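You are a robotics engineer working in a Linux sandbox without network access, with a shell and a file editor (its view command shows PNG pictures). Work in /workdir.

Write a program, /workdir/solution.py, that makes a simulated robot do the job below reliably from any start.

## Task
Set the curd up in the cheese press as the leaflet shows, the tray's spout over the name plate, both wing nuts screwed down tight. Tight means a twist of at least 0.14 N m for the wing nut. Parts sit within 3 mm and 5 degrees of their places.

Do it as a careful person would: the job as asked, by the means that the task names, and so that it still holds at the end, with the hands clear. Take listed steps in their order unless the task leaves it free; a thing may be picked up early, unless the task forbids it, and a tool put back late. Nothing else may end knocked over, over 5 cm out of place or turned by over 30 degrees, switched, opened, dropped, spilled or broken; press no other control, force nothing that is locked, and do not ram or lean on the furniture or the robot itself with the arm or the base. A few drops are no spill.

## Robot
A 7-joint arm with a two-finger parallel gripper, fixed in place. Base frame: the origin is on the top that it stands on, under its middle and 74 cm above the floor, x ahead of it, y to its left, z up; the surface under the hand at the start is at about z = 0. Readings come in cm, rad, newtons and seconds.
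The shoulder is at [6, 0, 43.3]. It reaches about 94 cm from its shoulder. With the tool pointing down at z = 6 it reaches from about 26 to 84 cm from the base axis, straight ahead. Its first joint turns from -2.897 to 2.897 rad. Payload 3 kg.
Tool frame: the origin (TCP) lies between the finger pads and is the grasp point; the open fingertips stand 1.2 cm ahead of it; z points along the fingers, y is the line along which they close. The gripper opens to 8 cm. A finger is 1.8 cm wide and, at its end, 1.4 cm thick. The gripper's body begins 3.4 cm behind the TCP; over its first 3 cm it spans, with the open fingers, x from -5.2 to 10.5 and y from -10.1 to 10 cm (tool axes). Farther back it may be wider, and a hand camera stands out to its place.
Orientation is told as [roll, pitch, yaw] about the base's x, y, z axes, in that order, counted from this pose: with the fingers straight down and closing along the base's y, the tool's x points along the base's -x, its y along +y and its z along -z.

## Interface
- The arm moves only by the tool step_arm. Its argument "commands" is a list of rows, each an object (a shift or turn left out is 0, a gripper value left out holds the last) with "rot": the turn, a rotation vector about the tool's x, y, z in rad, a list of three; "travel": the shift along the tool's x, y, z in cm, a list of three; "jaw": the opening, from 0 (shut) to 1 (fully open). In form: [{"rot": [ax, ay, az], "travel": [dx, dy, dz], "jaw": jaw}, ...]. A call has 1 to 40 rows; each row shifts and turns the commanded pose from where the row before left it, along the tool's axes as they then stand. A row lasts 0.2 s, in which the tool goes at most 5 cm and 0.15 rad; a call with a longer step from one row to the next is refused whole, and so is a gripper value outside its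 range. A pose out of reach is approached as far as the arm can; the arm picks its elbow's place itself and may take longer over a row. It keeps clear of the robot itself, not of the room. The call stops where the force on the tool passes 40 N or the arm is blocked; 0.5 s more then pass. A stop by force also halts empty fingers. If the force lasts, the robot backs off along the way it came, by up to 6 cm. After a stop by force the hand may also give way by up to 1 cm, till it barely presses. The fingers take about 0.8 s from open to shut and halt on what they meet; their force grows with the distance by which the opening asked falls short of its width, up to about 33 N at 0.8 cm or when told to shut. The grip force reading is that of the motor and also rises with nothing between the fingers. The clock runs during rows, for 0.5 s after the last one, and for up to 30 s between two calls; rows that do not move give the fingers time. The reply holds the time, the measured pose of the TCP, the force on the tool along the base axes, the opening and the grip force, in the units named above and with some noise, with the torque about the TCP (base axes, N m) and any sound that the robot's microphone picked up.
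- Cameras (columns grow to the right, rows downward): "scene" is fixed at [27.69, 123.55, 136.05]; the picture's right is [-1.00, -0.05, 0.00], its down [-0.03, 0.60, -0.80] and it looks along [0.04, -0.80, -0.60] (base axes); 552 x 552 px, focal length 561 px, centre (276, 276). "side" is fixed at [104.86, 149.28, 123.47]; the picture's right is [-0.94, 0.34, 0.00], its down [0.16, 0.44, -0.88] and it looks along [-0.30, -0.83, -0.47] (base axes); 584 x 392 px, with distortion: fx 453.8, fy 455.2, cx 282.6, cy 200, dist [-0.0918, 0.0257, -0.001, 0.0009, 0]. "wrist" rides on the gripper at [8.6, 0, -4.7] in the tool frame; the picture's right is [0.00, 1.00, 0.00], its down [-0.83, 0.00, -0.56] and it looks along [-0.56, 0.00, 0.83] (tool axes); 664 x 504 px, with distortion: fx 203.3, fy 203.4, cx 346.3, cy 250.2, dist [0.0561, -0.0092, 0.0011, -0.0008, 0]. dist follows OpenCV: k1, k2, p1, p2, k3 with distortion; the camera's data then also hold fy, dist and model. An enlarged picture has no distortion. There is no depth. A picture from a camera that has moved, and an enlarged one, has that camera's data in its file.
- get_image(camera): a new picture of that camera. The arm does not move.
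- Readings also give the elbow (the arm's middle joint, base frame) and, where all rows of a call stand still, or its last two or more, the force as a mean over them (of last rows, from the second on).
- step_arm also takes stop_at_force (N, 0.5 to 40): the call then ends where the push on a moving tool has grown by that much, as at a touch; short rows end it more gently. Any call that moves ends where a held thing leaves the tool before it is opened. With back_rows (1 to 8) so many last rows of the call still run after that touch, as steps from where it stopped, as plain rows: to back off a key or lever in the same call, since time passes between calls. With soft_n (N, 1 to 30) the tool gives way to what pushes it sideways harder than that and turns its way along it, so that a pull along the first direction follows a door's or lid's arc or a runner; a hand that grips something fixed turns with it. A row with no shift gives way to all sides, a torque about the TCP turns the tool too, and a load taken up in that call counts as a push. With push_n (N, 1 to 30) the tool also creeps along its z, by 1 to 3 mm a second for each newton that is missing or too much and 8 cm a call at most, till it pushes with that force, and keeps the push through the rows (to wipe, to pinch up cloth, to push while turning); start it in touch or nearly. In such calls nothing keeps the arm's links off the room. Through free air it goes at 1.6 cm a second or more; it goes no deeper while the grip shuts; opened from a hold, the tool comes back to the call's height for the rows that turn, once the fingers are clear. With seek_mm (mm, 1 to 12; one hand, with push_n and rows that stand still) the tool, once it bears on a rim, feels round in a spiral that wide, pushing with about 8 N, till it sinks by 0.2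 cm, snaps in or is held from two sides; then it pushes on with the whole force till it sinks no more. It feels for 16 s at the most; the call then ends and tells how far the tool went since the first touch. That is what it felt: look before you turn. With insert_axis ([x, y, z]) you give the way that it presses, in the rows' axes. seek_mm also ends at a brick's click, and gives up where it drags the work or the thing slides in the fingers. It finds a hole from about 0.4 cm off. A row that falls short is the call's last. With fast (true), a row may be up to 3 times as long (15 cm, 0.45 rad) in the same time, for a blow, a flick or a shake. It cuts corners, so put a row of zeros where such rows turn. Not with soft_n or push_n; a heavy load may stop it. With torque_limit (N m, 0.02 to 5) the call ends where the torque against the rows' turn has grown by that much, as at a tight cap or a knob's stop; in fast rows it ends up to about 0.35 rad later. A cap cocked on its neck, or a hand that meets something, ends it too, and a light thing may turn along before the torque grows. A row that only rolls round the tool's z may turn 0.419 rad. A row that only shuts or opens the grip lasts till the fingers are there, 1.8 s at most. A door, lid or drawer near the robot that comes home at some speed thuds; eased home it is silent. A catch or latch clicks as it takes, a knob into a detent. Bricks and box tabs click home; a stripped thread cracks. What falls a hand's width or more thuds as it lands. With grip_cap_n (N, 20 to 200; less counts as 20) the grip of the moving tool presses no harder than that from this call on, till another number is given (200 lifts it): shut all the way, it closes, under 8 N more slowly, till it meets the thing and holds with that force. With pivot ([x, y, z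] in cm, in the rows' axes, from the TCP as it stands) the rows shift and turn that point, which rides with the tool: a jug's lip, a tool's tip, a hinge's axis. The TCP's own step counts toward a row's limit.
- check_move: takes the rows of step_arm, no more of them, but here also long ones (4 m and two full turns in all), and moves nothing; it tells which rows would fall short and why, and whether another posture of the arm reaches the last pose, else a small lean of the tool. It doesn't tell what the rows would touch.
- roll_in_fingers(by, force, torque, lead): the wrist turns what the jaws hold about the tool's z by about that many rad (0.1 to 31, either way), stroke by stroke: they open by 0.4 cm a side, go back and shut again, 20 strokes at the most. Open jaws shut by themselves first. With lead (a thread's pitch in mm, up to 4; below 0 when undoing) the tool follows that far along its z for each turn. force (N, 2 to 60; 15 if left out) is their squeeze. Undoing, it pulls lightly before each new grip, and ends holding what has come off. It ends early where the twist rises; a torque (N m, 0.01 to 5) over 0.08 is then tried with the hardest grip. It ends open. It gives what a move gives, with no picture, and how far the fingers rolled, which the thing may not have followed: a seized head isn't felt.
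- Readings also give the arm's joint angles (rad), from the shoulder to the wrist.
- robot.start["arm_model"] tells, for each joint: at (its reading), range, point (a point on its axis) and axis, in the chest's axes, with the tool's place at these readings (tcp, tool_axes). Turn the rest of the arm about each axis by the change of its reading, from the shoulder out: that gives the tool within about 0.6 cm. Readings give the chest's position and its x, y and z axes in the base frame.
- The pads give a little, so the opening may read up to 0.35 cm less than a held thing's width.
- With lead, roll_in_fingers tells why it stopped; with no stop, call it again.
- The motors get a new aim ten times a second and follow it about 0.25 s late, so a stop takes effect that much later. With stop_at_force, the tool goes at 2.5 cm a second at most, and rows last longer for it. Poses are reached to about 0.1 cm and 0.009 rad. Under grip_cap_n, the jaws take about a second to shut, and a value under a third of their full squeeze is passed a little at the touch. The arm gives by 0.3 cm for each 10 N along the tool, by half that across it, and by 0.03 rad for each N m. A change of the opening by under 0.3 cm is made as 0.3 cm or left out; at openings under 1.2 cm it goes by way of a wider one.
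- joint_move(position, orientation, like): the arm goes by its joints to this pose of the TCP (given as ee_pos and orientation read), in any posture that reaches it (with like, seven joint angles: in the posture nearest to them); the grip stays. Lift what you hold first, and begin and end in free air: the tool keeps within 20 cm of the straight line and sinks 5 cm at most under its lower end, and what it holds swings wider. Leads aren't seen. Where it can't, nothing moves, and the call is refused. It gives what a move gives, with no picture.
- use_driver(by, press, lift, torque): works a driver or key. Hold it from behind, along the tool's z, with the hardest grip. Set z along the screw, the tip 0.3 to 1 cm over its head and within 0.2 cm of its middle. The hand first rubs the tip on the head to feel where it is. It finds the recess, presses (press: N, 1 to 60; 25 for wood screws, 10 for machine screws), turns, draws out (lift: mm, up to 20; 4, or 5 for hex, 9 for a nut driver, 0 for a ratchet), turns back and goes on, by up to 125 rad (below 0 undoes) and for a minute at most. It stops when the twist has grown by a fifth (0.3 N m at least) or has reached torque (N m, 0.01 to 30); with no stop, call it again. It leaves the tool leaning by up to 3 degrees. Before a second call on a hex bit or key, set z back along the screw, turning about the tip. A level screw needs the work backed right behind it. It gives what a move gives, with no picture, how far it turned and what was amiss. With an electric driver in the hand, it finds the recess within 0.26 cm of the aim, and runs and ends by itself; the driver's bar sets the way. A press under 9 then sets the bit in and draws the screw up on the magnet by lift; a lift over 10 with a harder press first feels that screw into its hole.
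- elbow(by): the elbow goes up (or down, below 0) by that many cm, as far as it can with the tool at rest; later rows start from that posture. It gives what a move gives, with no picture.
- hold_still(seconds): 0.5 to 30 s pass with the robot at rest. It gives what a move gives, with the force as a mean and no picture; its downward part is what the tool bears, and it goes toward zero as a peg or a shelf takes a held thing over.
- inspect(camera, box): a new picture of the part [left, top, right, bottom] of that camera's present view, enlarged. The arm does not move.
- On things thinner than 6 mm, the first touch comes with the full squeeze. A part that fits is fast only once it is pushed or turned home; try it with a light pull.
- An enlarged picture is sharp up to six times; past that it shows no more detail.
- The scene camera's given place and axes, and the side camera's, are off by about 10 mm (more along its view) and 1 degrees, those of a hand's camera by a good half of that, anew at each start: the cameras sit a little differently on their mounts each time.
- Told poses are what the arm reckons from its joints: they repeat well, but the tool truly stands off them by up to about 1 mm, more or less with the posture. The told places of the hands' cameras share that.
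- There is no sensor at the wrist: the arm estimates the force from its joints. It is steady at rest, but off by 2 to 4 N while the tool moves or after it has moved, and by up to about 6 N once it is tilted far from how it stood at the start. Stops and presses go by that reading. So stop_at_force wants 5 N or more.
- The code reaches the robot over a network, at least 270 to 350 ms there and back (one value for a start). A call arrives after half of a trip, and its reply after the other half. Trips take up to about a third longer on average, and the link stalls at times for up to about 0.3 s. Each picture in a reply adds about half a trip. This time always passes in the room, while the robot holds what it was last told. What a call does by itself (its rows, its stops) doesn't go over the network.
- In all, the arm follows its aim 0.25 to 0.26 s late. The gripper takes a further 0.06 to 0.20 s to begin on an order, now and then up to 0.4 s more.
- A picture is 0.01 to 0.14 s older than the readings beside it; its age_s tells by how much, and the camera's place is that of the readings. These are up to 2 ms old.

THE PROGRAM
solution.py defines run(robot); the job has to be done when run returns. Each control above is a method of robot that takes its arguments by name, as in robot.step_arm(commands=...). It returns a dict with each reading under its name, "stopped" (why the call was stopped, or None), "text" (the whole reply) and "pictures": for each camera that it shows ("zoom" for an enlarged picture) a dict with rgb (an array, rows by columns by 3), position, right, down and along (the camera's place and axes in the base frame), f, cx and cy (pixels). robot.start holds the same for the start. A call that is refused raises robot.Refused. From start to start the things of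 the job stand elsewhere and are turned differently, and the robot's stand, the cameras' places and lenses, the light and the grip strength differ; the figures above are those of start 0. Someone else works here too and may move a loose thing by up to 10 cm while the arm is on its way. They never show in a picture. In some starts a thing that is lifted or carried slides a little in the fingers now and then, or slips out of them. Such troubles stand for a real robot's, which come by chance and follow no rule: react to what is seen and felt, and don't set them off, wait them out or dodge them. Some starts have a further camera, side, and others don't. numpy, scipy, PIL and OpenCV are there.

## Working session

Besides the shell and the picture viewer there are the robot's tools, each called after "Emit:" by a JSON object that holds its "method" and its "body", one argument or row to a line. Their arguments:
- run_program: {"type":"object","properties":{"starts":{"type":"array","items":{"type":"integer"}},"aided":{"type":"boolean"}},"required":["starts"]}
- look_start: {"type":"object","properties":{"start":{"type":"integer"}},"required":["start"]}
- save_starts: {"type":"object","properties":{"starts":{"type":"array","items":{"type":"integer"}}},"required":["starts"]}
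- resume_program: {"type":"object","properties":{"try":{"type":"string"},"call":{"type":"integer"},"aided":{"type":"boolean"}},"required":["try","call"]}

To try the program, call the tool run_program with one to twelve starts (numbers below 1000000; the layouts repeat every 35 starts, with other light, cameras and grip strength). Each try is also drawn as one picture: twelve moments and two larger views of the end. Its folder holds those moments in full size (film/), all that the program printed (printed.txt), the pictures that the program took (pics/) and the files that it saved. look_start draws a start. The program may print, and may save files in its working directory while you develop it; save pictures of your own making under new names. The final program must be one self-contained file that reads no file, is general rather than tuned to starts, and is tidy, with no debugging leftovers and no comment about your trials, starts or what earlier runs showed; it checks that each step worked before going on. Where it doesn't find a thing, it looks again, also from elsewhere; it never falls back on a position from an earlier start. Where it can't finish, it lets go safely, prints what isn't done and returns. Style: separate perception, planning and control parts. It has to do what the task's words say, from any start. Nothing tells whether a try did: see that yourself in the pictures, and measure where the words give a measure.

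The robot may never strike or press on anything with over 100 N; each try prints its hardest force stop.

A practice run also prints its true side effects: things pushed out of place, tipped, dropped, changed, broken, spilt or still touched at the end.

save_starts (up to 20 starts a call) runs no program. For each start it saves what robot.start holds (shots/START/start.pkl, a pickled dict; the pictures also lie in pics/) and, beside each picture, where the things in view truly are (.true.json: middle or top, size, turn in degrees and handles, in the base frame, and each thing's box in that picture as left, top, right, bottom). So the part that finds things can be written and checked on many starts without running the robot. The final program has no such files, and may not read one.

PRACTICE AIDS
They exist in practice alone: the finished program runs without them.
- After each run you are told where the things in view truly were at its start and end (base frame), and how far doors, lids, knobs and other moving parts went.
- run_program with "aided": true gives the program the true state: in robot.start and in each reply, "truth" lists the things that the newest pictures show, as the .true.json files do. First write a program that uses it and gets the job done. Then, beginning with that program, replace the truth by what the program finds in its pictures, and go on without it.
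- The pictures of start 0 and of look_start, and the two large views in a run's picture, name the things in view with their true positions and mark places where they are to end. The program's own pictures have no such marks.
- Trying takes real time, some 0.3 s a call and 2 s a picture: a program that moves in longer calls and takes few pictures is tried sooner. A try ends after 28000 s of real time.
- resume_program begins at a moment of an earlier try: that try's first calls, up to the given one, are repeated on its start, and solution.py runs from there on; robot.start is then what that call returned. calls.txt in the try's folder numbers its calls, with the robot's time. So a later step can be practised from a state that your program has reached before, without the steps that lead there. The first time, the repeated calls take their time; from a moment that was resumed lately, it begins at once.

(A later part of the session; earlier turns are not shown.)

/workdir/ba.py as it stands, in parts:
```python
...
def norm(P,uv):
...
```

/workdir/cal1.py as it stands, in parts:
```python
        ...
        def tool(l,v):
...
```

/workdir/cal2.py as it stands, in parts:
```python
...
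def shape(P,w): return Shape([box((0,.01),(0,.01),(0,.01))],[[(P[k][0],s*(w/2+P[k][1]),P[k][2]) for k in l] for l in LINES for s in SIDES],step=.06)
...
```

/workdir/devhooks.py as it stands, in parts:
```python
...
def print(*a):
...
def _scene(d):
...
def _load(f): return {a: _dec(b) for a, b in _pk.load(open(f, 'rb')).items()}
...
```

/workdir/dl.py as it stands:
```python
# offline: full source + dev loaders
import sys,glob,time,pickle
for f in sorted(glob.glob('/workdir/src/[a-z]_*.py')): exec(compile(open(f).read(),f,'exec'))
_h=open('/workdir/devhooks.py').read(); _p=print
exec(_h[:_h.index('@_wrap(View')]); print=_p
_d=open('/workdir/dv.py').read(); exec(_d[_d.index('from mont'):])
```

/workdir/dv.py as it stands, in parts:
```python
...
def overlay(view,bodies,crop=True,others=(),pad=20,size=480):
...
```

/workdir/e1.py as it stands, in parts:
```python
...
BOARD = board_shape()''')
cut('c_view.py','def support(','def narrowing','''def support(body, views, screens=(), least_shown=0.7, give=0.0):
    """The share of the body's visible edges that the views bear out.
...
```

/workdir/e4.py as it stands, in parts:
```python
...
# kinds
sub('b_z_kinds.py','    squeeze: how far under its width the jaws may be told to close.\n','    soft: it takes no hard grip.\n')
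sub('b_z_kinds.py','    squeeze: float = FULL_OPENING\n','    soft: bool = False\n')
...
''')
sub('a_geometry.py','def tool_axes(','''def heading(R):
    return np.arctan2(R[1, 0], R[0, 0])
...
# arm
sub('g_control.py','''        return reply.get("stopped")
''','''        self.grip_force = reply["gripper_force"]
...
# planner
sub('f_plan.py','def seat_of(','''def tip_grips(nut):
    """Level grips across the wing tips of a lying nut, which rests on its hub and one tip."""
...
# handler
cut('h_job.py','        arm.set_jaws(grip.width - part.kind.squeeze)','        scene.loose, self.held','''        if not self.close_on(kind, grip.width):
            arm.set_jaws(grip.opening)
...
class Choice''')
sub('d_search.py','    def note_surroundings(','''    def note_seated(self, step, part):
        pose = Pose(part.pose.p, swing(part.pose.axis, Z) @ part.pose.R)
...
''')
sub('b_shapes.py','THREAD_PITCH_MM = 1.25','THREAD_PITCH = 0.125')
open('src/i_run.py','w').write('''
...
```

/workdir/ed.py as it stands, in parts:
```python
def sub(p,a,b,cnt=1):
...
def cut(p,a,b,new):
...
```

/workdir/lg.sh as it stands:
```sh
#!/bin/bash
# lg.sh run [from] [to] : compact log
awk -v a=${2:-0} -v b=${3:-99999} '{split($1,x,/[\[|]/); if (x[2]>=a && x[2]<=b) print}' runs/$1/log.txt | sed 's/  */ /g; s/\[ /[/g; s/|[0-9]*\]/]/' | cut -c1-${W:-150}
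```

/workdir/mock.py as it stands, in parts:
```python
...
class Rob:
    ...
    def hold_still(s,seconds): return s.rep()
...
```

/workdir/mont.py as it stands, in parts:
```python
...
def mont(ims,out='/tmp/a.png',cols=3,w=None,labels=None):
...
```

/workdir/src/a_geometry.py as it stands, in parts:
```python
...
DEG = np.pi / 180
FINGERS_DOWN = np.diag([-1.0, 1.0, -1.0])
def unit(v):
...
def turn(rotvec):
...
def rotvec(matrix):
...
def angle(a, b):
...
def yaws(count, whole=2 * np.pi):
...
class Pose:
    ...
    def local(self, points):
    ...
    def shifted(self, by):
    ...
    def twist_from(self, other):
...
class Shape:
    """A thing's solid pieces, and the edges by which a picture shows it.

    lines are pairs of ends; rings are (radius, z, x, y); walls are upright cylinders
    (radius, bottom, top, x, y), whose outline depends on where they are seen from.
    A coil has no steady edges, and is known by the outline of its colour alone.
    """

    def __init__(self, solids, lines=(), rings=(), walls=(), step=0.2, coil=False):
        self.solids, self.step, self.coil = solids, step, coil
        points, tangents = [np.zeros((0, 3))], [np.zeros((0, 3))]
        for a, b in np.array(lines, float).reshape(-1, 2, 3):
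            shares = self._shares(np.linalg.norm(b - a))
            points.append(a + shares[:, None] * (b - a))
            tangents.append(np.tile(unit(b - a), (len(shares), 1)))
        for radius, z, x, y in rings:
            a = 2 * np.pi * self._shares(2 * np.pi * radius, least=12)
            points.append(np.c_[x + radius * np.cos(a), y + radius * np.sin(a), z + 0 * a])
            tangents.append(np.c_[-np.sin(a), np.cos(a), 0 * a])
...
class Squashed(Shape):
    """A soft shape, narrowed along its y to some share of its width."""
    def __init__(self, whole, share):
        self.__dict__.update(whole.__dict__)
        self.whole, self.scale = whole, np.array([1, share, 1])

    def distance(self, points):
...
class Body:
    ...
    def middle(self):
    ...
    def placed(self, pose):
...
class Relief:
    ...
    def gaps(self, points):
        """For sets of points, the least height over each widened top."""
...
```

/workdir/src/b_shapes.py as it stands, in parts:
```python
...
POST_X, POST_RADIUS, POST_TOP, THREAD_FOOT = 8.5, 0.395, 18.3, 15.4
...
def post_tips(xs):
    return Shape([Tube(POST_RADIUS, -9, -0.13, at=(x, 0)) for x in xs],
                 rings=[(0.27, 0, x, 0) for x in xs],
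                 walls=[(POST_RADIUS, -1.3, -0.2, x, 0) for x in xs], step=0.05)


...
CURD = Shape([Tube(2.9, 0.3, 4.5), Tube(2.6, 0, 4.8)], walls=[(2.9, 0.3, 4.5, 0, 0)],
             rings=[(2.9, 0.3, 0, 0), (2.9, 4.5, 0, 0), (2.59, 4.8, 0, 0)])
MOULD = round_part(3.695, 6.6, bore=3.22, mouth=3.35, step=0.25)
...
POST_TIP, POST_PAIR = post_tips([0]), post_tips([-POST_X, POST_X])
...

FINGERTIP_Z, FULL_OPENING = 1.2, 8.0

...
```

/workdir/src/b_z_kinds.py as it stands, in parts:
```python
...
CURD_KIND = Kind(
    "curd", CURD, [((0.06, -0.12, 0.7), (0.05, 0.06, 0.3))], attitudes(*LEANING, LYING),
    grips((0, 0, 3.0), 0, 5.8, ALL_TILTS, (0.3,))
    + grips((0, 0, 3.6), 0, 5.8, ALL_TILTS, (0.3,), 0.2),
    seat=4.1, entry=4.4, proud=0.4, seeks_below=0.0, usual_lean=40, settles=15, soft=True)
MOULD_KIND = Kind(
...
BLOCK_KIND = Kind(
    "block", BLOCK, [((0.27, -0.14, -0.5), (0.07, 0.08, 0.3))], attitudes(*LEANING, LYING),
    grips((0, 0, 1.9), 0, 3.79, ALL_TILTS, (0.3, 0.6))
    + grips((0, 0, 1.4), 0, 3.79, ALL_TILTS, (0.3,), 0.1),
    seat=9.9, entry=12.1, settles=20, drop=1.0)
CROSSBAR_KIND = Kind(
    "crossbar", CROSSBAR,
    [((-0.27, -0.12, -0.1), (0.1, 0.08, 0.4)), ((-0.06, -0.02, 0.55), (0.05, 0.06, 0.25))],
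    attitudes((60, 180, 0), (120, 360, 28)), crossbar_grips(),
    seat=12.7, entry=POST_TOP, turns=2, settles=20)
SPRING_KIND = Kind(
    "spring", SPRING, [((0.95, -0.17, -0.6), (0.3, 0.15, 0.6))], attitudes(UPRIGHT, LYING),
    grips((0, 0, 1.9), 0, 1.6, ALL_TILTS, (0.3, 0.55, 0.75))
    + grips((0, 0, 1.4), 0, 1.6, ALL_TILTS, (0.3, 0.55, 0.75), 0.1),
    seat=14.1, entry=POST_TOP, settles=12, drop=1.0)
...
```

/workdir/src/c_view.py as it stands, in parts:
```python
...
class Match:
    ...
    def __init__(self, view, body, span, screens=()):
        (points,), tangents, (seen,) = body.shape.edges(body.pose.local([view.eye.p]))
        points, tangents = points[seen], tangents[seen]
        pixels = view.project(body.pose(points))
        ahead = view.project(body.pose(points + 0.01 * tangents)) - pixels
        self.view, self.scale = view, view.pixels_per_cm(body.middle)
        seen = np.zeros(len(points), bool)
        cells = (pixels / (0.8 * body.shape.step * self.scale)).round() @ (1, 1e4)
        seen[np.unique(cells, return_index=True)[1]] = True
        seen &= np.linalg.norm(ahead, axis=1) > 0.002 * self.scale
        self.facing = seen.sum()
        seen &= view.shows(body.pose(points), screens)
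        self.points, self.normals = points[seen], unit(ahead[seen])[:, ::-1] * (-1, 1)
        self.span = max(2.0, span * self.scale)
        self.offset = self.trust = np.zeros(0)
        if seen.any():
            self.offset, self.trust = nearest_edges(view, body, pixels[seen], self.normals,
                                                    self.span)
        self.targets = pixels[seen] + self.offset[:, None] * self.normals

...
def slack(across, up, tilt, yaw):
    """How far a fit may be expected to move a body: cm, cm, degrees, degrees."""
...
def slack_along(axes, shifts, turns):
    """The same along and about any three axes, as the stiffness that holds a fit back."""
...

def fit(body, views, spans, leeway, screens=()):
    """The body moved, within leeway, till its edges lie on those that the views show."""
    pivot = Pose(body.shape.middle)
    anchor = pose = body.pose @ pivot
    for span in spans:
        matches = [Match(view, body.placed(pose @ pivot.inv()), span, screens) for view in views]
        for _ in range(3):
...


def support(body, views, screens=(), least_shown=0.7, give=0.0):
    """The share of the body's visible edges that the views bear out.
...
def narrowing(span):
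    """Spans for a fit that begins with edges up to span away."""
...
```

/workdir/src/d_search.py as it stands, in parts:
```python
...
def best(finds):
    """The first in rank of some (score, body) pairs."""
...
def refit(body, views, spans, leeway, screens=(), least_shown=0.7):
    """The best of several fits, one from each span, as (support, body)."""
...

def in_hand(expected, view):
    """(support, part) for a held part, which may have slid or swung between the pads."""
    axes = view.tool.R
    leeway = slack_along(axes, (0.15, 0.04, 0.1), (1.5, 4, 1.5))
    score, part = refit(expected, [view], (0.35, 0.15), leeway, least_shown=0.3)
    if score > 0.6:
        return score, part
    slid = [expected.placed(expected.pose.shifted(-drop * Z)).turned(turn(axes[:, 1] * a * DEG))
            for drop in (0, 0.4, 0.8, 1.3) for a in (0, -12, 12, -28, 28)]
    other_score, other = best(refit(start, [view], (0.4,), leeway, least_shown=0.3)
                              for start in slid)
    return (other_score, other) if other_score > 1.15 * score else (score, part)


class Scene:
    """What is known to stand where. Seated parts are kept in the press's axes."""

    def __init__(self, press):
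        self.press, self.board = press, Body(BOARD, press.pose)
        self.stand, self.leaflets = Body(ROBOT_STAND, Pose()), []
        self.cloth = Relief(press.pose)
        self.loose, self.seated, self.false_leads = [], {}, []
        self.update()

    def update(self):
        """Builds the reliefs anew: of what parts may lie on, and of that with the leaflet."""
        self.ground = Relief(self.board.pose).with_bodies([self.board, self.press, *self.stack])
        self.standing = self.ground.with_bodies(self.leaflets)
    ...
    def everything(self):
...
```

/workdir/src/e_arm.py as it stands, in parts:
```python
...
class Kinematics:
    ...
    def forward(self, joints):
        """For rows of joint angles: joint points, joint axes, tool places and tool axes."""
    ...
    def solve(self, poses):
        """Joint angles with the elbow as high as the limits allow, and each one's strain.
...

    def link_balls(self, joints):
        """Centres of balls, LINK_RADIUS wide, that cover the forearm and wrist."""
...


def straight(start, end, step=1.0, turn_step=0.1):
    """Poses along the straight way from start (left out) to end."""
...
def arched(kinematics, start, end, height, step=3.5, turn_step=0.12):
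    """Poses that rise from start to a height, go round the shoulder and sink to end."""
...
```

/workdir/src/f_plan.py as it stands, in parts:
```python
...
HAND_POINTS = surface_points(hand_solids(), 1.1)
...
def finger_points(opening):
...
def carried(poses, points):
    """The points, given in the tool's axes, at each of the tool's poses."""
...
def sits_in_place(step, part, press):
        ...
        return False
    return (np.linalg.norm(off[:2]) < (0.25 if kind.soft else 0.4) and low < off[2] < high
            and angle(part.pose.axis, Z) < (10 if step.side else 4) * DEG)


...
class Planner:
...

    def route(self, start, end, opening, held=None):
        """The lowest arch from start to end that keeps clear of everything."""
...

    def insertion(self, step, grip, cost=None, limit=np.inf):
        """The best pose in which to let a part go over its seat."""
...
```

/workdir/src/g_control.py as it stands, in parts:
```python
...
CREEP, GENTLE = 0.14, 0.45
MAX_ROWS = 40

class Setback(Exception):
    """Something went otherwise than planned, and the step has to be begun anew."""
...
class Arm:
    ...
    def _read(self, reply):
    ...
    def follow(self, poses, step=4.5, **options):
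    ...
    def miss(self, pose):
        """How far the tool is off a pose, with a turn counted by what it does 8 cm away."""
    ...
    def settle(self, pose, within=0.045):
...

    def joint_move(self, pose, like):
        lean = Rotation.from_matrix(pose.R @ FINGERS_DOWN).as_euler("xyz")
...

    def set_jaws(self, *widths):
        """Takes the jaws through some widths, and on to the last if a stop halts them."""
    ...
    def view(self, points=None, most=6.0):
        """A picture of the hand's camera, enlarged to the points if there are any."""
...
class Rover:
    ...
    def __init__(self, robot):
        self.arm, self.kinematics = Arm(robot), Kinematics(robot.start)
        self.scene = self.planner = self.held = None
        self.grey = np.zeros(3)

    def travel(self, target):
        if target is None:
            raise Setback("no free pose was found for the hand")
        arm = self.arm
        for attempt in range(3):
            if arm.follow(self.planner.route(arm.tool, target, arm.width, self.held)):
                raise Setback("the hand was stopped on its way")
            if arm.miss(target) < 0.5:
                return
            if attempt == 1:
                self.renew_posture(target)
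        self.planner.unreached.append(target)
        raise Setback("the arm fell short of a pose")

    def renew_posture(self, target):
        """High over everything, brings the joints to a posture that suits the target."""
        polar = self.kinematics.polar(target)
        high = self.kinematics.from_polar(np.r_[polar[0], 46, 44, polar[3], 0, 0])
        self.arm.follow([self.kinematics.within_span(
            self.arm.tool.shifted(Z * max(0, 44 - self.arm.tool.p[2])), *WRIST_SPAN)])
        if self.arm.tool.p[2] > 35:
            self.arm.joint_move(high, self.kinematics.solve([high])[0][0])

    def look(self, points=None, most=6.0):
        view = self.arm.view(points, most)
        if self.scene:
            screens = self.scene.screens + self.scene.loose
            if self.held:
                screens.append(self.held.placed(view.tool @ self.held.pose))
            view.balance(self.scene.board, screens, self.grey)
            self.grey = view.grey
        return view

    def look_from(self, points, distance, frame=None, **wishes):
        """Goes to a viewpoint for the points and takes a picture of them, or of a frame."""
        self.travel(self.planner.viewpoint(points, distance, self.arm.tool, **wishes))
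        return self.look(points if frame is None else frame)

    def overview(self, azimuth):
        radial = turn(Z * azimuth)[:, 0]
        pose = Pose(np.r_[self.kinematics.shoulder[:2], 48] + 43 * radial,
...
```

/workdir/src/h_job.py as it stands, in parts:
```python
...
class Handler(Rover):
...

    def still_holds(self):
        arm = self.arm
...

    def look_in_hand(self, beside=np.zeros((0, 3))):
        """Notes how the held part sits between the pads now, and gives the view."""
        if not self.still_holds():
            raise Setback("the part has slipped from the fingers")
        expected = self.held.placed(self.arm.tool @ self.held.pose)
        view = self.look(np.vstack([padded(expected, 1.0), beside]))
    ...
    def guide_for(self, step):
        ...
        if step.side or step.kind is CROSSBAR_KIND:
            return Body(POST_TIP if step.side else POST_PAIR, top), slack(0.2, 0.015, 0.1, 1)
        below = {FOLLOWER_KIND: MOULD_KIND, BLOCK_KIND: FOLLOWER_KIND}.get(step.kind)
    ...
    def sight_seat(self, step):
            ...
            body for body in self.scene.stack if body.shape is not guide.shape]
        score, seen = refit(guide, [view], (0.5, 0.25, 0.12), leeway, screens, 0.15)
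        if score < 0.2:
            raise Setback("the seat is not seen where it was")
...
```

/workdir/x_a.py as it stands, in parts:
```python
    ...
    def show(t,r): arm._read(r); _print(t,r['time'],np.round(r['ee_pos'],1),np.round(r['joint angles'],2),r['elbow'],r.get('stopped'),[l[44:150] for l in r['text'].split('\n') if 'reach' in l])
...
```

View /tmp/a.png

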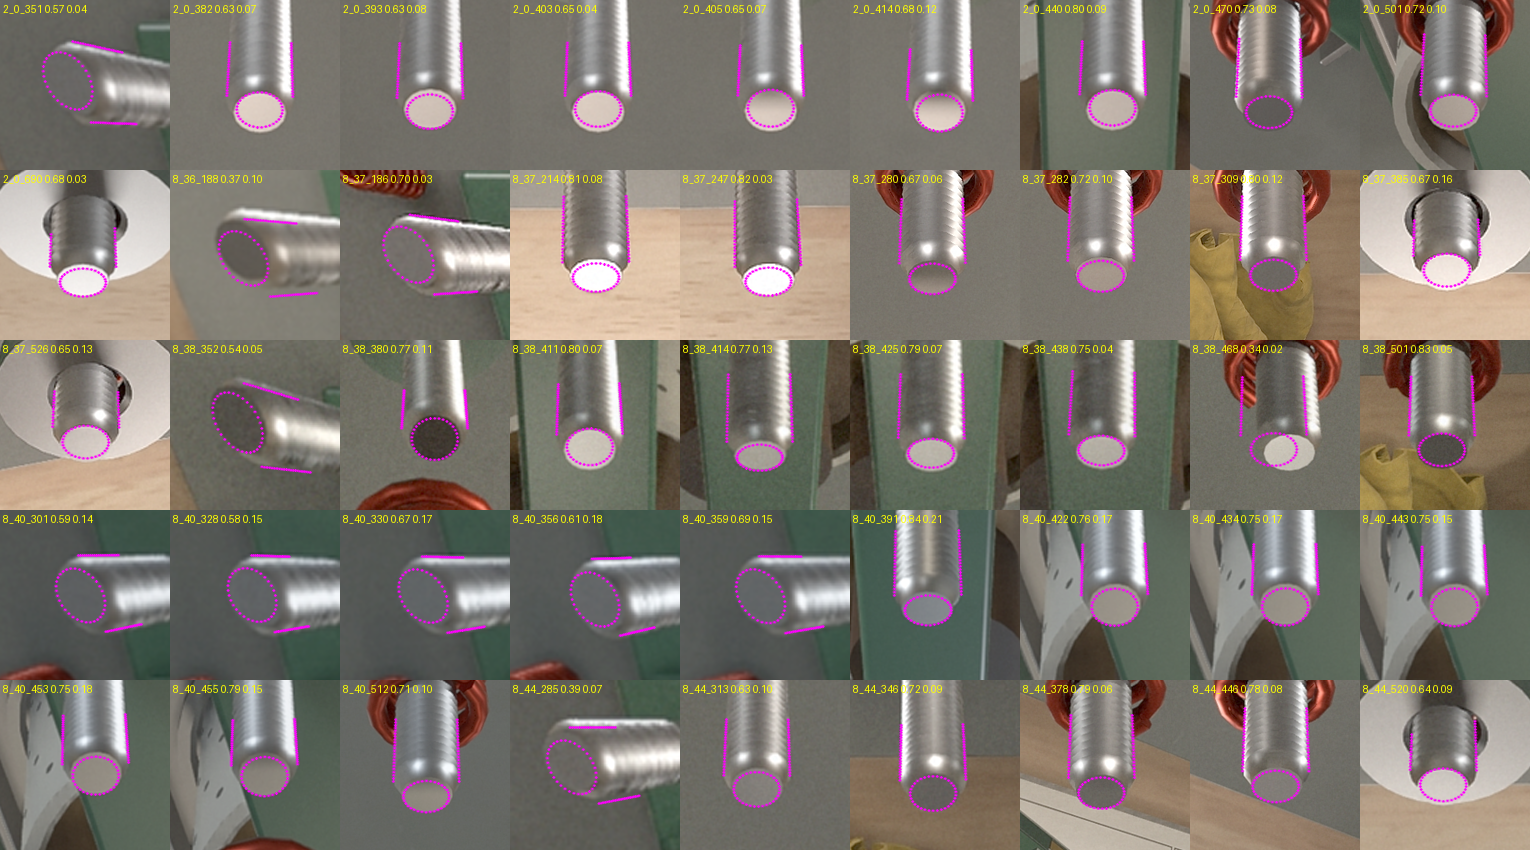

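```bash
cd /workdir && W=135 ./lg.sh 018_start40 286 465 | grep -v "seat shift" | head -90
```

```text
[289] exam crossbar at [-3.31 -13.96 1.84] axis [-0. 0. 1.] [0.72, 0.61]
[289] plan seat=True 1.1+0.2 tilt 0>0 lean 0 grip [0. 0. 1.7] w 2.4 cpu 0
[299] hand 0.60 d [-0.03 0. 0.17] rot [0.4 -0.5 0.1] w 2.37
[301] hand 0.56 d [-0.04 -0. 0.09] rot [0.3 -0.6 -0.3] w 2.37
[310] lower True [0.07 -0. 0.04] drop 0.0 F [4.3 -2.9 3.6]
[316] seat check crossbar: 0.60 off [-0.13 -0.11 -0.04] tilt 4.1 BAD
[316] plan seat=True 0.9+0.2 tilt 4>0 lean 0 grip [0. 0. 1.7] w 2.4 cpu 0
[326] hand 0.54 d [0.01 -0. 0.46] rot [0.5 -1.8 -0.1] w 2.39
[328] hand 0.56 d [0.01 -0. 0.01] rot [0.2 -0.2 0. ] w 2.37
[330] hand 0.56 d [0. -0. -0.01] rot [0.2 -0. -0. ] w 2.37
[338] lower True [0.05 -0.04 -0.04] drop 0.0 F [2.4 1.7 -0.1]
[344] seat check crossbar: 0.57 off [-0.14 -0.11 0. ] tilt 4.0 BAD
[344] plan seat=True 0.8+0.2 tilt 4>0 lean 0 grip [0. 0. 1.7] w 2.4 cpu 0
[354] hand 0.53 d [0. -0.02 0.45] rot [0.1 0.5 0.3] w 2.39
[356] hand 0.54 d [-0.02 -0.01 0.05] rot [-0. -0.9 0.1] w 2.37
[359] hand 0.56 d [-0. 0. 0.] rot [0.1 0. -0. ] w 2.37
[368] lower True [0.04 -0.07 -0.14] drop 0.0 F [1.9 0.3 0. ]
[374] seat check crossbar: 0.58 off [-0.2 -0.13 -0.04] tilt 4.0 ok
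[374] STEP spring -1 cpu 74
[378] exam spring at [5.02 10.04 2.47] axis [-0.01 0.05 1. ] [0.57, 0.89]
[378] plan seat=True 0.2+0.2 tilt 18>15 lean 0 grip [-0.08 0. 2.19] w 1.6 cpu 0
[389] hand 0.72 d [-0.06 0.03 0.04] rot [0.5 -4.9 -0.1] w 1.54
[391] hand 0.61 d [-0.08 -0.01 0.07] rot [0.9 0.6 -0.2] w 1.54
[393] STOP row 9: F [23.85, 55.37, 20.5] [-0.1, 0.2, 2.4]
[394] STOP row 3: F [23.85, 55.37, 20.5] [-0.1, 0.1, 2.6]
[395] STOP row 2: it sank and bears again, or is held from two sides [23.9, 55.13, 17.65] [0.1, 0.0, 0.9]
[395] SEEK [0.05 -0.24 -2.85] time: 756.7
[397] lower True [0.03 -0.26 -0.12] drop 0.0 F [0. -0.5 1.4]
[404] seat check spring: 0.74 off [-0.05 0.12 0.02] tilt 0.5 ok
[404] STEP spring 1 cpu 78
[408] exam spring at [16.48 -2.55 2.55] axis [-0. -0. 1.] [0.58, 0.55]
[408] plan seat=True 0.8+0.2 tilt 0>0 lean 0 grip [0. 0. 2.2] w 1.6 cpu 1
[420] hand 0.86 d [-0.08 0.02 0.11] rot [0.9 -5.7 0.1] w 1.52
[422] hand 0.89 d [-0.01 0.01 0. ] rot [0.1 -1.1 0. ] w 1.52
[428] STOP row 8: F [24.1, 37.99, 20.43] [0.1, -1.5, 1.9]
[429] STOP row 2: F [24.1, 38.0, 20.43] [-0.2, -1.6, 1.7]
[430] STOP row 2: it sank and bears again, or is held from two sides [24.03, 38.16, 17.65] [0.5, -3.6, 3.0]
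[430] SEEK [-0.07 0.16 -2.78] time: 832.8
[431] STOP row 2: F [24.04, 38.16, 17.65] [-0.8, -2.4, 5.0]
[432] STOP row 2: it sank and bears again, or is held from two sides [24.01, 38.08, 17.64] [0.6, -0.1, 0.3]
[432] SEEK [-0.03 -0.08 -0.01] time: 839.3
[432] lower False [-0.04 0.15 1.17] drop 0.0 F [0.6 -0.1 0.3]
[434] hand 0.88 d [-0.01 -0. -0.02] rot [-0. -1.5 -0. ] w 1.5
[437] STOP row 8: F [24.07, 37.97, 20.43] [-0.3, 0.1, 0.7]
[438] STOP row 3: F [24.07, 37.99, 20.43] [0.5, 0.3, 0.5]
[439] STOP row 2: it sank and bears again, or is held from two sides [24.06, 38.14, 17.61] [0.5, -0.3, 1.2]
[439] SEEK [-0.01 0.15 -2.82] time: 856.0
[440] STOP row 2: F [24.06, 38.14, 17.61] [0.6, -1.6, 3.9]
[441] STOP row 2: it sank and bears again, or is held from two sides [24.07, 38.09, 17.6] [0.4, -0.3, 2.0]
[441] SEEK [0.01 -0.05 -0.01] time: 863.0
[441] lower False [0.03 0.16 1.15] drop 0.0 F [0.4 -0.3 2. ]
[443] hand 0.88 d [0. 0. -0.02] rot [-0.1 -1. -0. ] w 1.5
[447] STOP row 8: F [24.01, 37.75, 20.44] [0.1, -0.5, 1.6]
[448] STOP row 2: F [24.01, 37.76, 20.44] [0.3, -0.4, 1.7]
[449] STOP row 2: it sank and bears again, or is held from two sides [24.06, 38.12, 17.62] [1.3, -1.1, 2.0]
[449] SEEK [0.05 0.36 -2.82] time: 882.9
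[450] STOP row 2: F [24.06, 38.12, 17.62] [1.4, -0.4, 2.7]
[451] STOP row 2: it sank and bears again, or is held from two sides [24.06, 38.05, 17.54] [-0.1, 0.2, 1.2]
[451] SEEK [0. -0.07 -0.08] time: 889.0
[451] lower False [0.04 0.25 1.11] drop 0.0 F [-0.1 0.2 1.2]
[453] hand 0.85 d [-0.07 0. -0.02] rot [-0.1 -3.2 -0. ] w 1.52
[455] hand 0.93 d [0.03 -0. -0.02] rot [-0.2 -0.9 -0. ] w 1.52
[459] lower True [-0.06 -0.02 -0.04] drop 0.0 F [1.1 -1.9 2.4]
[465] seat check spring: 0.92 off [-0.16 -0.15 -0.25] tilt 0.4 ok
[465] STEP washer -1 cpu 84
```

```bash
cd /workdir && cat > /tmp/t.py <<'E'
exec(open('dl.py').read())
import re
ims=[];L=[]
for r in ['018_start37','018_start38','018_start40','018_start44']:
    log=open(f'runs/{r}/log.txt').read().split('\n')
    for f in sorted(glob.glob(f'runs/{r}/seat_*.pkl'),key=lambda f:int(f.split('_')[-1][:-4])):
        d=_load(f)
        if d['held'].kind is not SPRING_KIND: continue
        n=int(f.split('_')[-1][:-4]); v=d['view']; h=d['held']
        nxt=[l for l in log if l.startswith('[') and n<int(l[1:].split('|')[0])<n+14 and ('lower' in l or 'hand' in l)]
        if not nxt or 'lower' not in nxt[0]: continue
        off=np.array(re.findall(r'\[([^\]]*)\]',nxt[0])[1].split(),float)
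        seeks=sum(1 for l in log if l.startswith('[') and n<int(l[1:].split('|')[0])<=int(nxt[0][1:].split('|')[0]) and 'SEEK' in l)
        across=unit(v.tool.R[:,1]*(1,1,0)); fw=unit(v.tool.R[:,0]*(1,1,0))
        print(r,n,nxt[0].split()[2],'seeks',seeks,'final shift x,y',round(off@fw,2),round(off@across,2),'held',h.pose.p,h.pose.axis,'tilt',round(angle(v.tool.axis,-Z)/DEG))
    for f in sorted(glob.glob(f'runs/{r}/hand_*.pkl'),key=lambda f:int(f.split('_')[-1][:-4])):
        d=_load(f)
        if d['part'].kind is SPRING_KIND and abs(rotvec(d['part'].pose.R@d['expected'].pose.R.T)).max()>3.5*DEG and len(ims)<8:
            ims+= [overlay(d['view'],[d['expected']],size=380),overlay(d['view'],[d['part']],size=380)]; L+=[f[9:]+' exp','fit']
mont(ims,cols=4,labels=L)
E
python3 /tmp/t.py
```

```text
018_start37 214 True seeks 2 final shift x,y -0.17 0.08 held [ 0.32 -0.01  2.21] [-0.17  0.01 -0.99] tilt 10
018_start37 247 True seeks 1 final shift x,y -0.18 -0.0 held [ 0.21 -0.01  2.24] [-0.17  0.01 -0.98] tilt 10
018_start38 380 True seeks 0 final shift x,y -0.03 0.03 held [-0.68 -0.07  2.28] [ 0.34 -0.01 -0.94] tilt 19
018_start38 414 False seeks 1 final shift x,y -0.16 0.0 held [-0.14 -0.03  2.47] [-0.22 -0.01 -0.98] tilt 16
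018_start38 425 False seeks 1 final shift x,y -0.48 -0.03 held [-0.32 -0.04  2.53] [-0.17 -0.03 -0.99] tilt 12
018_start38 438 True seeks 2 final shift x,y -0.89 -0.04 held [-0.29 -0.03  2.51] [-0.16 -0.04 -0.99] tilt 10
018_start40 391 True seeks 1 final shift x,y -0.26 0.03 held [ 0.25 -0.02  2.27] [-0.18  0.02 -0.98] tilt 10
018_start40 422 False seeks 2 final shift x,y -0.14 0.08 held [-0.26  0.01  2.31] [ 0.12  0.02 -0.99] tilt 6
018_start40 434 False seeks 2 final shift x,y -0.16 0.01 held [-0.31  0.01  2.28] [ 0.14  0.02 -0.99] tilt 6
018_start40 443 False seeks 2 final shift x,y -0.25 0.02 held [-0.33  0.02  2.26] [ 0.16  0.01 -0.99] tilt 7
018_start40 455 True seeks 0 final shift x,y 0.03 0.05 held [-0.46  0.02  2.2 ] [ 0.23  0.01 -0.97] tilt 13
018_start44 313 True seeks 0 final shift x,y -0.04 0.03 held [-0.14  0.01  2.03] [ 0.05  0.01 -1.  ] tilt 3
018_start44 346 True seeks 1 final shift x,y -0.17 0.07 held [-0.14  0.02  2.3 ] [ 0.07  0.01 -1.  ] tilt 3
```

View /tmp/a.png

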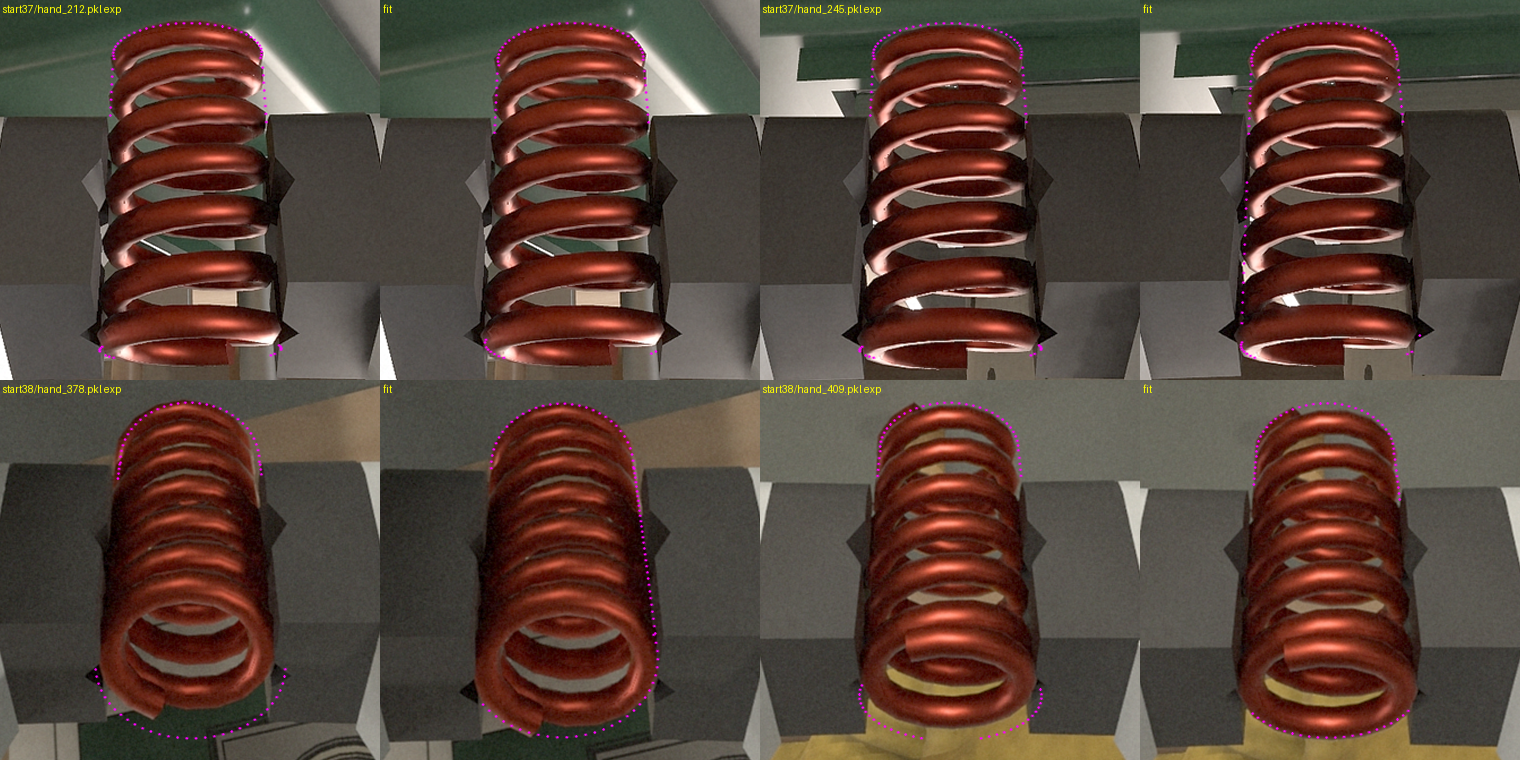

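```bash
cd /workdir && W=125 ./lg.sh 018_start38 362 445 | grep -v -E "seat shift|STOP" | head -40; python3 - <<'E'
exec(open('dl.py').read())
d=_load('runs/018_start40/check_316.pkl'); S=_scene(d); p=d['part']; print(S.press.pose.R.T@p.pose.axis)
ims=[overlay(v,[p],size=500,others=S.screens) for v in d['views']]
d=_load('runs/018_start38/exam_398.pkl') if glob.glob('runs/018_start38/exam_398.pkl') else None
print(glob.glob('runs/018_start38/exam_39*'))
if d: ims+=[overlay(v,[d['part']],size=500,pad=90) for v in d['views']]
mont(ims,cols=2)
E
```

```text
[363] seat check crossbar: 0.43 off [0.18 -0.03 0.43] tilt 3.5 ok
[363] STEP spring -1 cpu 156
[367] exam spring at [-2.82 11.27 2.65] axis [0. 0. 1.] [0.85, 0.19]
[367] plan seat=True 0.2+0.5 tilt 15>15 lean 0 grip [0.08 0. 2.19] w 1.6 cpu 1
[378] hand 0.86 d [-0.07 -0.07 0.16] rot [0.1 -4.1 0. ] w 1.5
[380] hand 0.69 d [-0.01 -0. 0.02] rot [-0.5 -0.5 -0.2] w 1.5
[388] lower True [-0.02 0.04 -0.03] drop 0.0 F [-0.1 2.4 2.2]
[394] seat check spring: 0.88 off [-0.17 -0.17 -0.07] tilt 0.8 ok
[394] STEP spring 1 cpu 160
[398] exam spring at [14.86 4.78 2.64] axis [0. 0. 1.] [0.1, 0.77]
[398] plan seat=True 0.5+0.2 tilt 0>0 lean 0 grip [0. 0. 2.2] w 1.6 cpu 1
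[409] hand 0.81 d [-0.05 -0.02 0.15] rot [0.9 -4.6 0.1] w 1.54
[411] hand 0.77 d [-0.28 -0.01 0.05] rot [-1. 20.4 0. ] w 1.54
[414] hand 0.78 d [-0.11 -0.02 0.11] rot [-0.7 -3.3 0.2] w 1.54
[423] SEEK [0.02 0.05 -0.03] time: 947.1
[423] lower False [0. 0.16 3.05] drop 0.0 F [-0.4 0.9 0.5]
[425] hand 0.76 d [-0.11 -0.02 0.04] rot [-0.8 -2.8 0.1] w 1.5
[435] SEEK [0.02 0.09 -0.14] time: 970.7
[435] lower False [0.04 0.48 2.69] drop 0.0 F [-1.7 0.6 1.1]
[438] hand 0.79 d [0.05 -0.02 -0.02] rot [-0.7 -0.8 0.1] w 1.5
[443] SEEK [0.03 0.66 -1.19] time: 988.4
[445] SEEK [0.06 0.23 -3.54] time: 1004.7
[445] lower True [0.05 0.89 -0.84] drop 0.0 F [-0.4 -0.3 3.3]
[-0.    0.07  1.  ]
['runs/018_start38/exam_398.pkl']
```

View /tmp/a.png

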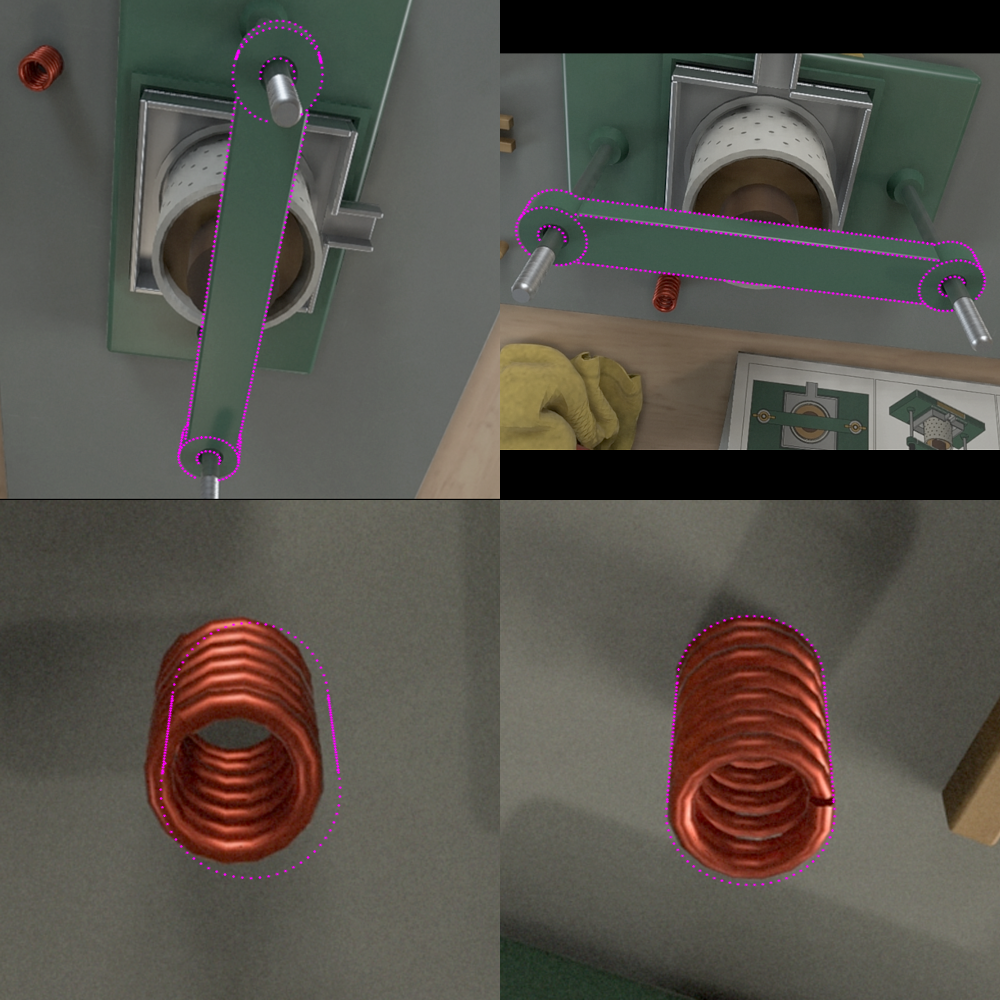

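```bash
cd /workdir && python3 - <<'E'
from ed import *
# --- shapes
sub('a_geometry.py','''    A coil has no steady edges, and is known by the outline of its colour alone.
    """

    def __init__(self, solids, lines=(), rings=(), walls=(), step=0.2, coil=False):
        self.solids, self.step, self.coil = solids, step, coil''','''    A coil has no steady edges, and is known by the outline of its colour alone.
    The edges of a soft thing may lie as far as play off their places.
    """

    def __init__(self, solids, lines=(), rings=(), walls=(), step=0.2, coil=False, play=0.0):
        self.solids, self.step, self.coil, self.play = solids, step, coil, play''')
sub('a_geometry.py','''        self.whole, self.scale = whole, np.array([1, share, 1])
''','''        self.whole, self.scale, self.play = whole, np.array([1, share, 1]), whole.play / 2
''')
sub('b_shapes.py','(2.59, 4.8, 0, 0)])','(2.59, 4.8, 0, 0)], play=0.25)')
sub('b_shapes.py','rings=[(0.27, 0, x, 0) for x in xs]','rings=[(0.29, 0, x, 0) for x in xs]')
sub('c_view.py','self.span = max(2.0, span * self.scale)','self.span = max(2.0, max(span, body.shape.play) * self.scale)')
sub('c_view.py','''def fit(body, views, spans, leeway, screens=()):
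    """The body moved, within leeway, till its edges lie on those that the views show."""
    pivot = Pose(body.shape.middle)
''','''def fit(body, views, spans, leeway, screens=(), about=None):
    """The body moved till its edges lie on those that the views show.

    The leeway holds for turns about its middle, or about a given place.
    """
    pivot = Pose(body.shape.middle if about is None else body.pose.local(about))
''')
cut('d_search.py','def in_hand(','class Scene','''def in_hand(expected, view):
    """(support, part) for a held part, which may have slid or swung between the pads.

    One picture does not tell how far off a coil is, so only a plain change counts for it.
    """
    axes, pads, coil = view.tool.R, view.tool(PAD_MIDDLE), expected.shape.coil
    leeway = (slack_along(axes, (0.001, 0.001, 0.1), (0.05, 4, 0.05)) if coil
              else slack_along(axes, (0.15, 0.04, 0.1), (1.5, 4, 1.5)))

    def from_start(drop, swung, span):
        pose = Pose(pads - drop * Z, turn(axes[:, 1] * swung * DEG)) @ expected.pose.shifted(-pads)
        part = fit(expected.placed(pose), [view], narrowing(span), leeway, about=pads)
        return support(part, [view], least_shown=0.3), part

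    score, part = best(from_start(0, 0, span) for span in (0.35, 0.15))
    if score < 0.6:
        drops = np.arange(0, max(1.3, expected.shape.middle[2]) + 0.1, 0.43)
        other = best(from_start(drop, swung, 0.4)
                     for drop in drops for swung in (0, -12, 12, -28, 28))
        if other[0] > 1.15 * score:
            score, part = other
    if coil and np.linalg.norm(part.corners - expected.corners, axis=1).max() < 0.25:
        return score, expected
    return score, part


''')
sub('b_shapes.py','FINGERTIP_Z, FULL_OPENING = 1.2, 8.0','FINGERTIP_Z, FULL_OPENING, PAD_MIDDLE = 1.2, 8.0, (0.0, 0.0, 0.35)')
sub('b_z_kinds.py','seat=4.1, entry=4.4, proud=0.4, seeks_below=0.0,','seat=4.1, entry=4.4, proud=0.7, seeks_below=0.0,')
sub('b_z_kinds.py','seat=12.7, entry=POST_TOP, turns=2,','seat=12.7, entry=POST_TOP, seeks_below=4.0, turns=2,')
sub('f_plan.py','''    return (np.linalg.norm(off[:2]) < (0.25 if kind.soft else 0.4) and low < off[2] < high
            and angle(part.pose.axis, Z) < (10 if step.side else 4) * DEG)''','''    lean = 10 if step.side else 6 if kind in (BLOCK_KIND, CROSSBAR_KIND) else 4.5
    return (np.linalg.norm(off[:2]) < (0.3 if kind.soft else 0.4) and low < off[2] < high
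            and angle(part.pose.axis, Z) < lean * DEG)''')
# --- routes and posture
cut('f_plan.py','    def route(','    def insertion(','''    def keeps_clear(self, opening, held, over):
        """A test of whether the hand, and what it holds, passes so far over everything."""
        points = np.vstack([HAND_POINTS[::2], finger_points(opening)[::3]]
                           + ([held.pose(held.shape.skin)] if held else []))
        relief = self.scene.everything()
        return lambda poses: all((relief.gaps(carried(poses[k:k + 20], points))[-1] > over).all()
                                 for k in range(0, len(poses), 20))

    def route(self, start, end, opening, held=None):
        """The lowest arch from start to end that keeps clear of everything."""
        clear = self.keeps_clear(opening, held, 1.0)
        for height in np.arange(min(start.p[2], end.p[2]), 48, 2.5):
            poses = arched(self.kinematics, start, end, height)
            fine = [p for a, b in zip([start] + poses, poses) for p in straight(a, b, 1.5, 0.12)]
            if clear([p for p in fine if all(np.abs(p.twist_from(q)) @ (1, 1, 0, 10, 10, 10) > 0.6
                                             for q in (start, end))]):
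                break
        return poses

''')
sub('e_arm.py','''    def link_balls(self''','''    def sweep(self, start, end):
        """The tool's poses while the joints turn evenly from start to end."""
        _, _, places, frames = self.forward(np.linspace(start, end, 12))
        return [Pose(p, R) for p, R in zip(places, frames)]

    def elbow_height(self, joints):
        return self.forward(joints[None])[0][0, 3, 2]

    def link_balls(self''')
cut('g_control.py','    def travel(','    def look(self','''    def travel(self, target):
        if target is None:
            raise Setback("no free pose was found for the hand")
        for _ in range(3):
            if self.go_along(self.planner.route(self.arm.tool, target, self.arm.width, self.held)):
                return
        self.planner.unreached.append(target)
        raise Setback("the arm fell short of a pose")

    def go_along(self, route):
        """Follows a route leg by leg; where the arm falls short, backs off and tells False."""
        arm, way = self.arm, [self.arm.tool] + route
        for leg in np.array_split(np.arange(1, len(way)), -(-len(route) // LEG)):
            self.mend_posture()
            if arm.follow([way[k] for k in leg]):
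                self.check_hold()
                raise Setback("the hand was stopped on its way")
            if arm.miss(way[leg[-1]]) > 0.5:
                reached = int(np.argmin([arm.miss(pose) for pose in way[:leg[-1] + 1]]))
                arm.follow(way[max(reached - 4, 0):max(reached, 1)][::-1])
                return False
        if self.mend_posture():
            arm.settle(way[-1], 0.1)
        return True

    def mend_posture(self):
        """Brings back an elbow that has drifted aside; tells whether the arm had to move."""
        arm, kinematics = self.arm, self.kinematics
        (ideal,), (strain,) = kinematics.solve([arm.tool])
        if np.abs(arm.joints - ideal).max() < 0.35:
            return False
        clear = self.planner.keeps_clear(arm.width, self.held, 2.5)
        if (np.isfinite(strain) and clear(kinematics.sweep(arm.joints, ideal))
                and arm.take_posture(ideal)):
            return True
        if kinematics.elbow_height(ideal) - kinematics.elbow_height(arm.joints) > 0.5:
            arm.raise_elbow()
            return True
        return False

    def still_holds(self):
        arm = self.arm
        if self.held and (arm.width < max(0.08, 0.6 * self.grip_width) or arm.grip_force < 1.0):
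            arm.wait(1.5)
            if arm.width < max(0.08, 0.6 * self.grip_width) or arm.grip_force < 1.0:
                self.held = None
        return self.held is not None

    def check_hold(self):
        if self.held and not self.still_holds():
            raise Setback("the part has slipped from the fingers")

''')
cut('g_control.py','    def joint_move(','    def set_jaws','''    def take_posture(self, joints):
        """Goes to other joint angles for the tool's present pose; tells whether it could."""
        lean = Rotation.from_matrix(self.tool.R @ FINGERS_DOWN).as_euler("xyz")
        try:
            self._read(self.robot.joint_move(position=self.tool.p.tolist(),
                                             orientation=lean.tolist(), like=joints.tolist()))
        except self.robot.Refused:
            return False
        return True

    def raise_elbow(self):
        self._read(self.robot.elbow(by=20))

    def wait(self, seconds):
        self._read(self.robot.hold_still(seconds=seconds))

''')
sub('g_control.py','MAX_ROWS = 40','MAX_ROWS, LEG = 40, 14')
sub('g_control.py','self.scene = self.planner = self.held = None\n','self.scene = self.planner = self.held = None\n        self.grip_width = 0.0\n')
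cut('h_job.py','    def still_holds(self):','    def look_in_hand','')
sub('h_job.py','''        if not self.still_holds():
            raise Setback("the part has slipped from the fingers")
        expected = self.held''','''        self.check_hold()
        expected = self.held''')
sub('h_job.py','''        if not self.still_holds():
            raise Setback("the part has slipped from the fingers")
        return height() < enough''','''        self.check_hold()
        return height() < enough''')
# --- guide
sub('h_job.py','top), slack(0.2, 0.015, 0.1, 1)','top), slack(0.2, 0.015, 0.1, 0.15)')
sub('h_job.py','''        score, seen = refit(guide, [view], (0.5, 0.25, 0.12), leeway, screens, 0.15)
''','''        shifts = [0 * X] + [0.2 * R[0] for R in yaws(6)] * (guide.shape in (POST_TIP, POST_PAIR))
        score, seen = best(refit(guide.placed(guide.pose.shifted(shift)), [view], (0.4, 0.15),
                                 leeway, screens, 0.15) for shift in shifts)
''')
E
cat > /tmp/t.py <<'E'
exec(open('dl.py').read())
for f in sorted(glob.glob('runs/01[28]_*/hand_*.pkl')):
    d=_load(f); e=d['expected']; v=d['view']
    if e.kind not in (SPRING_KIND,CURD_KIND): continue
    if e.kind.soft: e.shape=Squashed(CURD,(v.opening+0.05)/5.8)
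    t0=time.time(); sc,p=in_hand(e,v); T=v.tool.R.T; t=p.pose.twist_from(e.pose)
    if p is not e and np.abs(t).max()>0.12: print(f[5:],e.kind.name,round(sc,2),T@(p.middle-e.middle),(T@t[3:]/DEG).round(1),round(time.time()-t0,1))
E
python3 /tmp/t.py
```

```text
012_start0/hand_110.pkl curd 0.78 [0.13 0.01 0.84] [ 0.   0.4 -0. ] 0.6
012_start0/hand_112.pkl curd 0.77 [0.31 0.01 0.5 ] [ 0.2  1.2 -0. ] 0.5
012_start0/hand_115.pkl curd 0.76 [ 0.32 -0.    0.  ] [ 0.1  1.  -0. ] 0.0
012_start0/hand_122.pkl curd 0.35 [0.43 0.08 2.18] [-1.  10.8 -0.1] 0.6
012_start0/hand_157.pkl curd 0.86 [0.02 0.   0.25] [-0.   0.2 -0. ] 0.0
012_start0/hand_159.pkl curd 0.73 [ 0.31 -0.    0.47] [ 0.2  1.  -0. ] 0.5
012_start0/hand_161.pkl curd 0.72 [ 0.26 -0.01 -0.02] [ 0.   0.7 -0. ] 0.0
012_start0/hand_169.pkl curd 0.38 [0.5  0.01 2.21] [-0.  11.2 -0.1] 0.5
012_start0/hand_239.pkl curd 0.81 [0.04 0.01 0.24] [0.  0.1 0.1] 0.0
012_start0/hand_241.pkl curd 0.71 [0.34 0.   0.12] [0.1 1.5 0. ] 0.5
012_start0/hand_72.pkl curd 0.83 [0.05 0.   1.06] [0.  0.1 0. ] 0.6
018_start37/hand_70.pkl curd 0.73 [ 0.04 -0.    0.14] [-0.4 -0.6 -0. ] 0.0
018_start37/hand_72.pkl curd 0.83 [0.06 0.   0.2 ] [-0.5  0.1 -0.1] 0.0
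018_start38/hand_109.pkl curd 0.76 [-0.21 -0.07  0.16] [-0.1  0.2 -0.9] 0.0
018_start38/hand_158.pkl curd 0.38 [-0.33 -0.02  0.35] [ -0.3 -28.3  -0.3] 0.6
018_start38/hand_160.pkl curd 0.38 [-0.15 -0.07  0.37] [ 0.8 -2.9 -0.2] 0.4
018_start42/hand_77.pkl curd 0.85 [ 0.61 -0.04  2.32] [1.2 0.5 0.1] 0.5
018_start44/hand_141.pkl curd 0.52 [ 0.06  0.02 -0.08] [-0.3  9.7  0.1] 0.5
018_start44/hand_311.pkl spring 0.8 [-0.04  0.   -0.18] [-0.  -4.8 -0. ] 0.1
```

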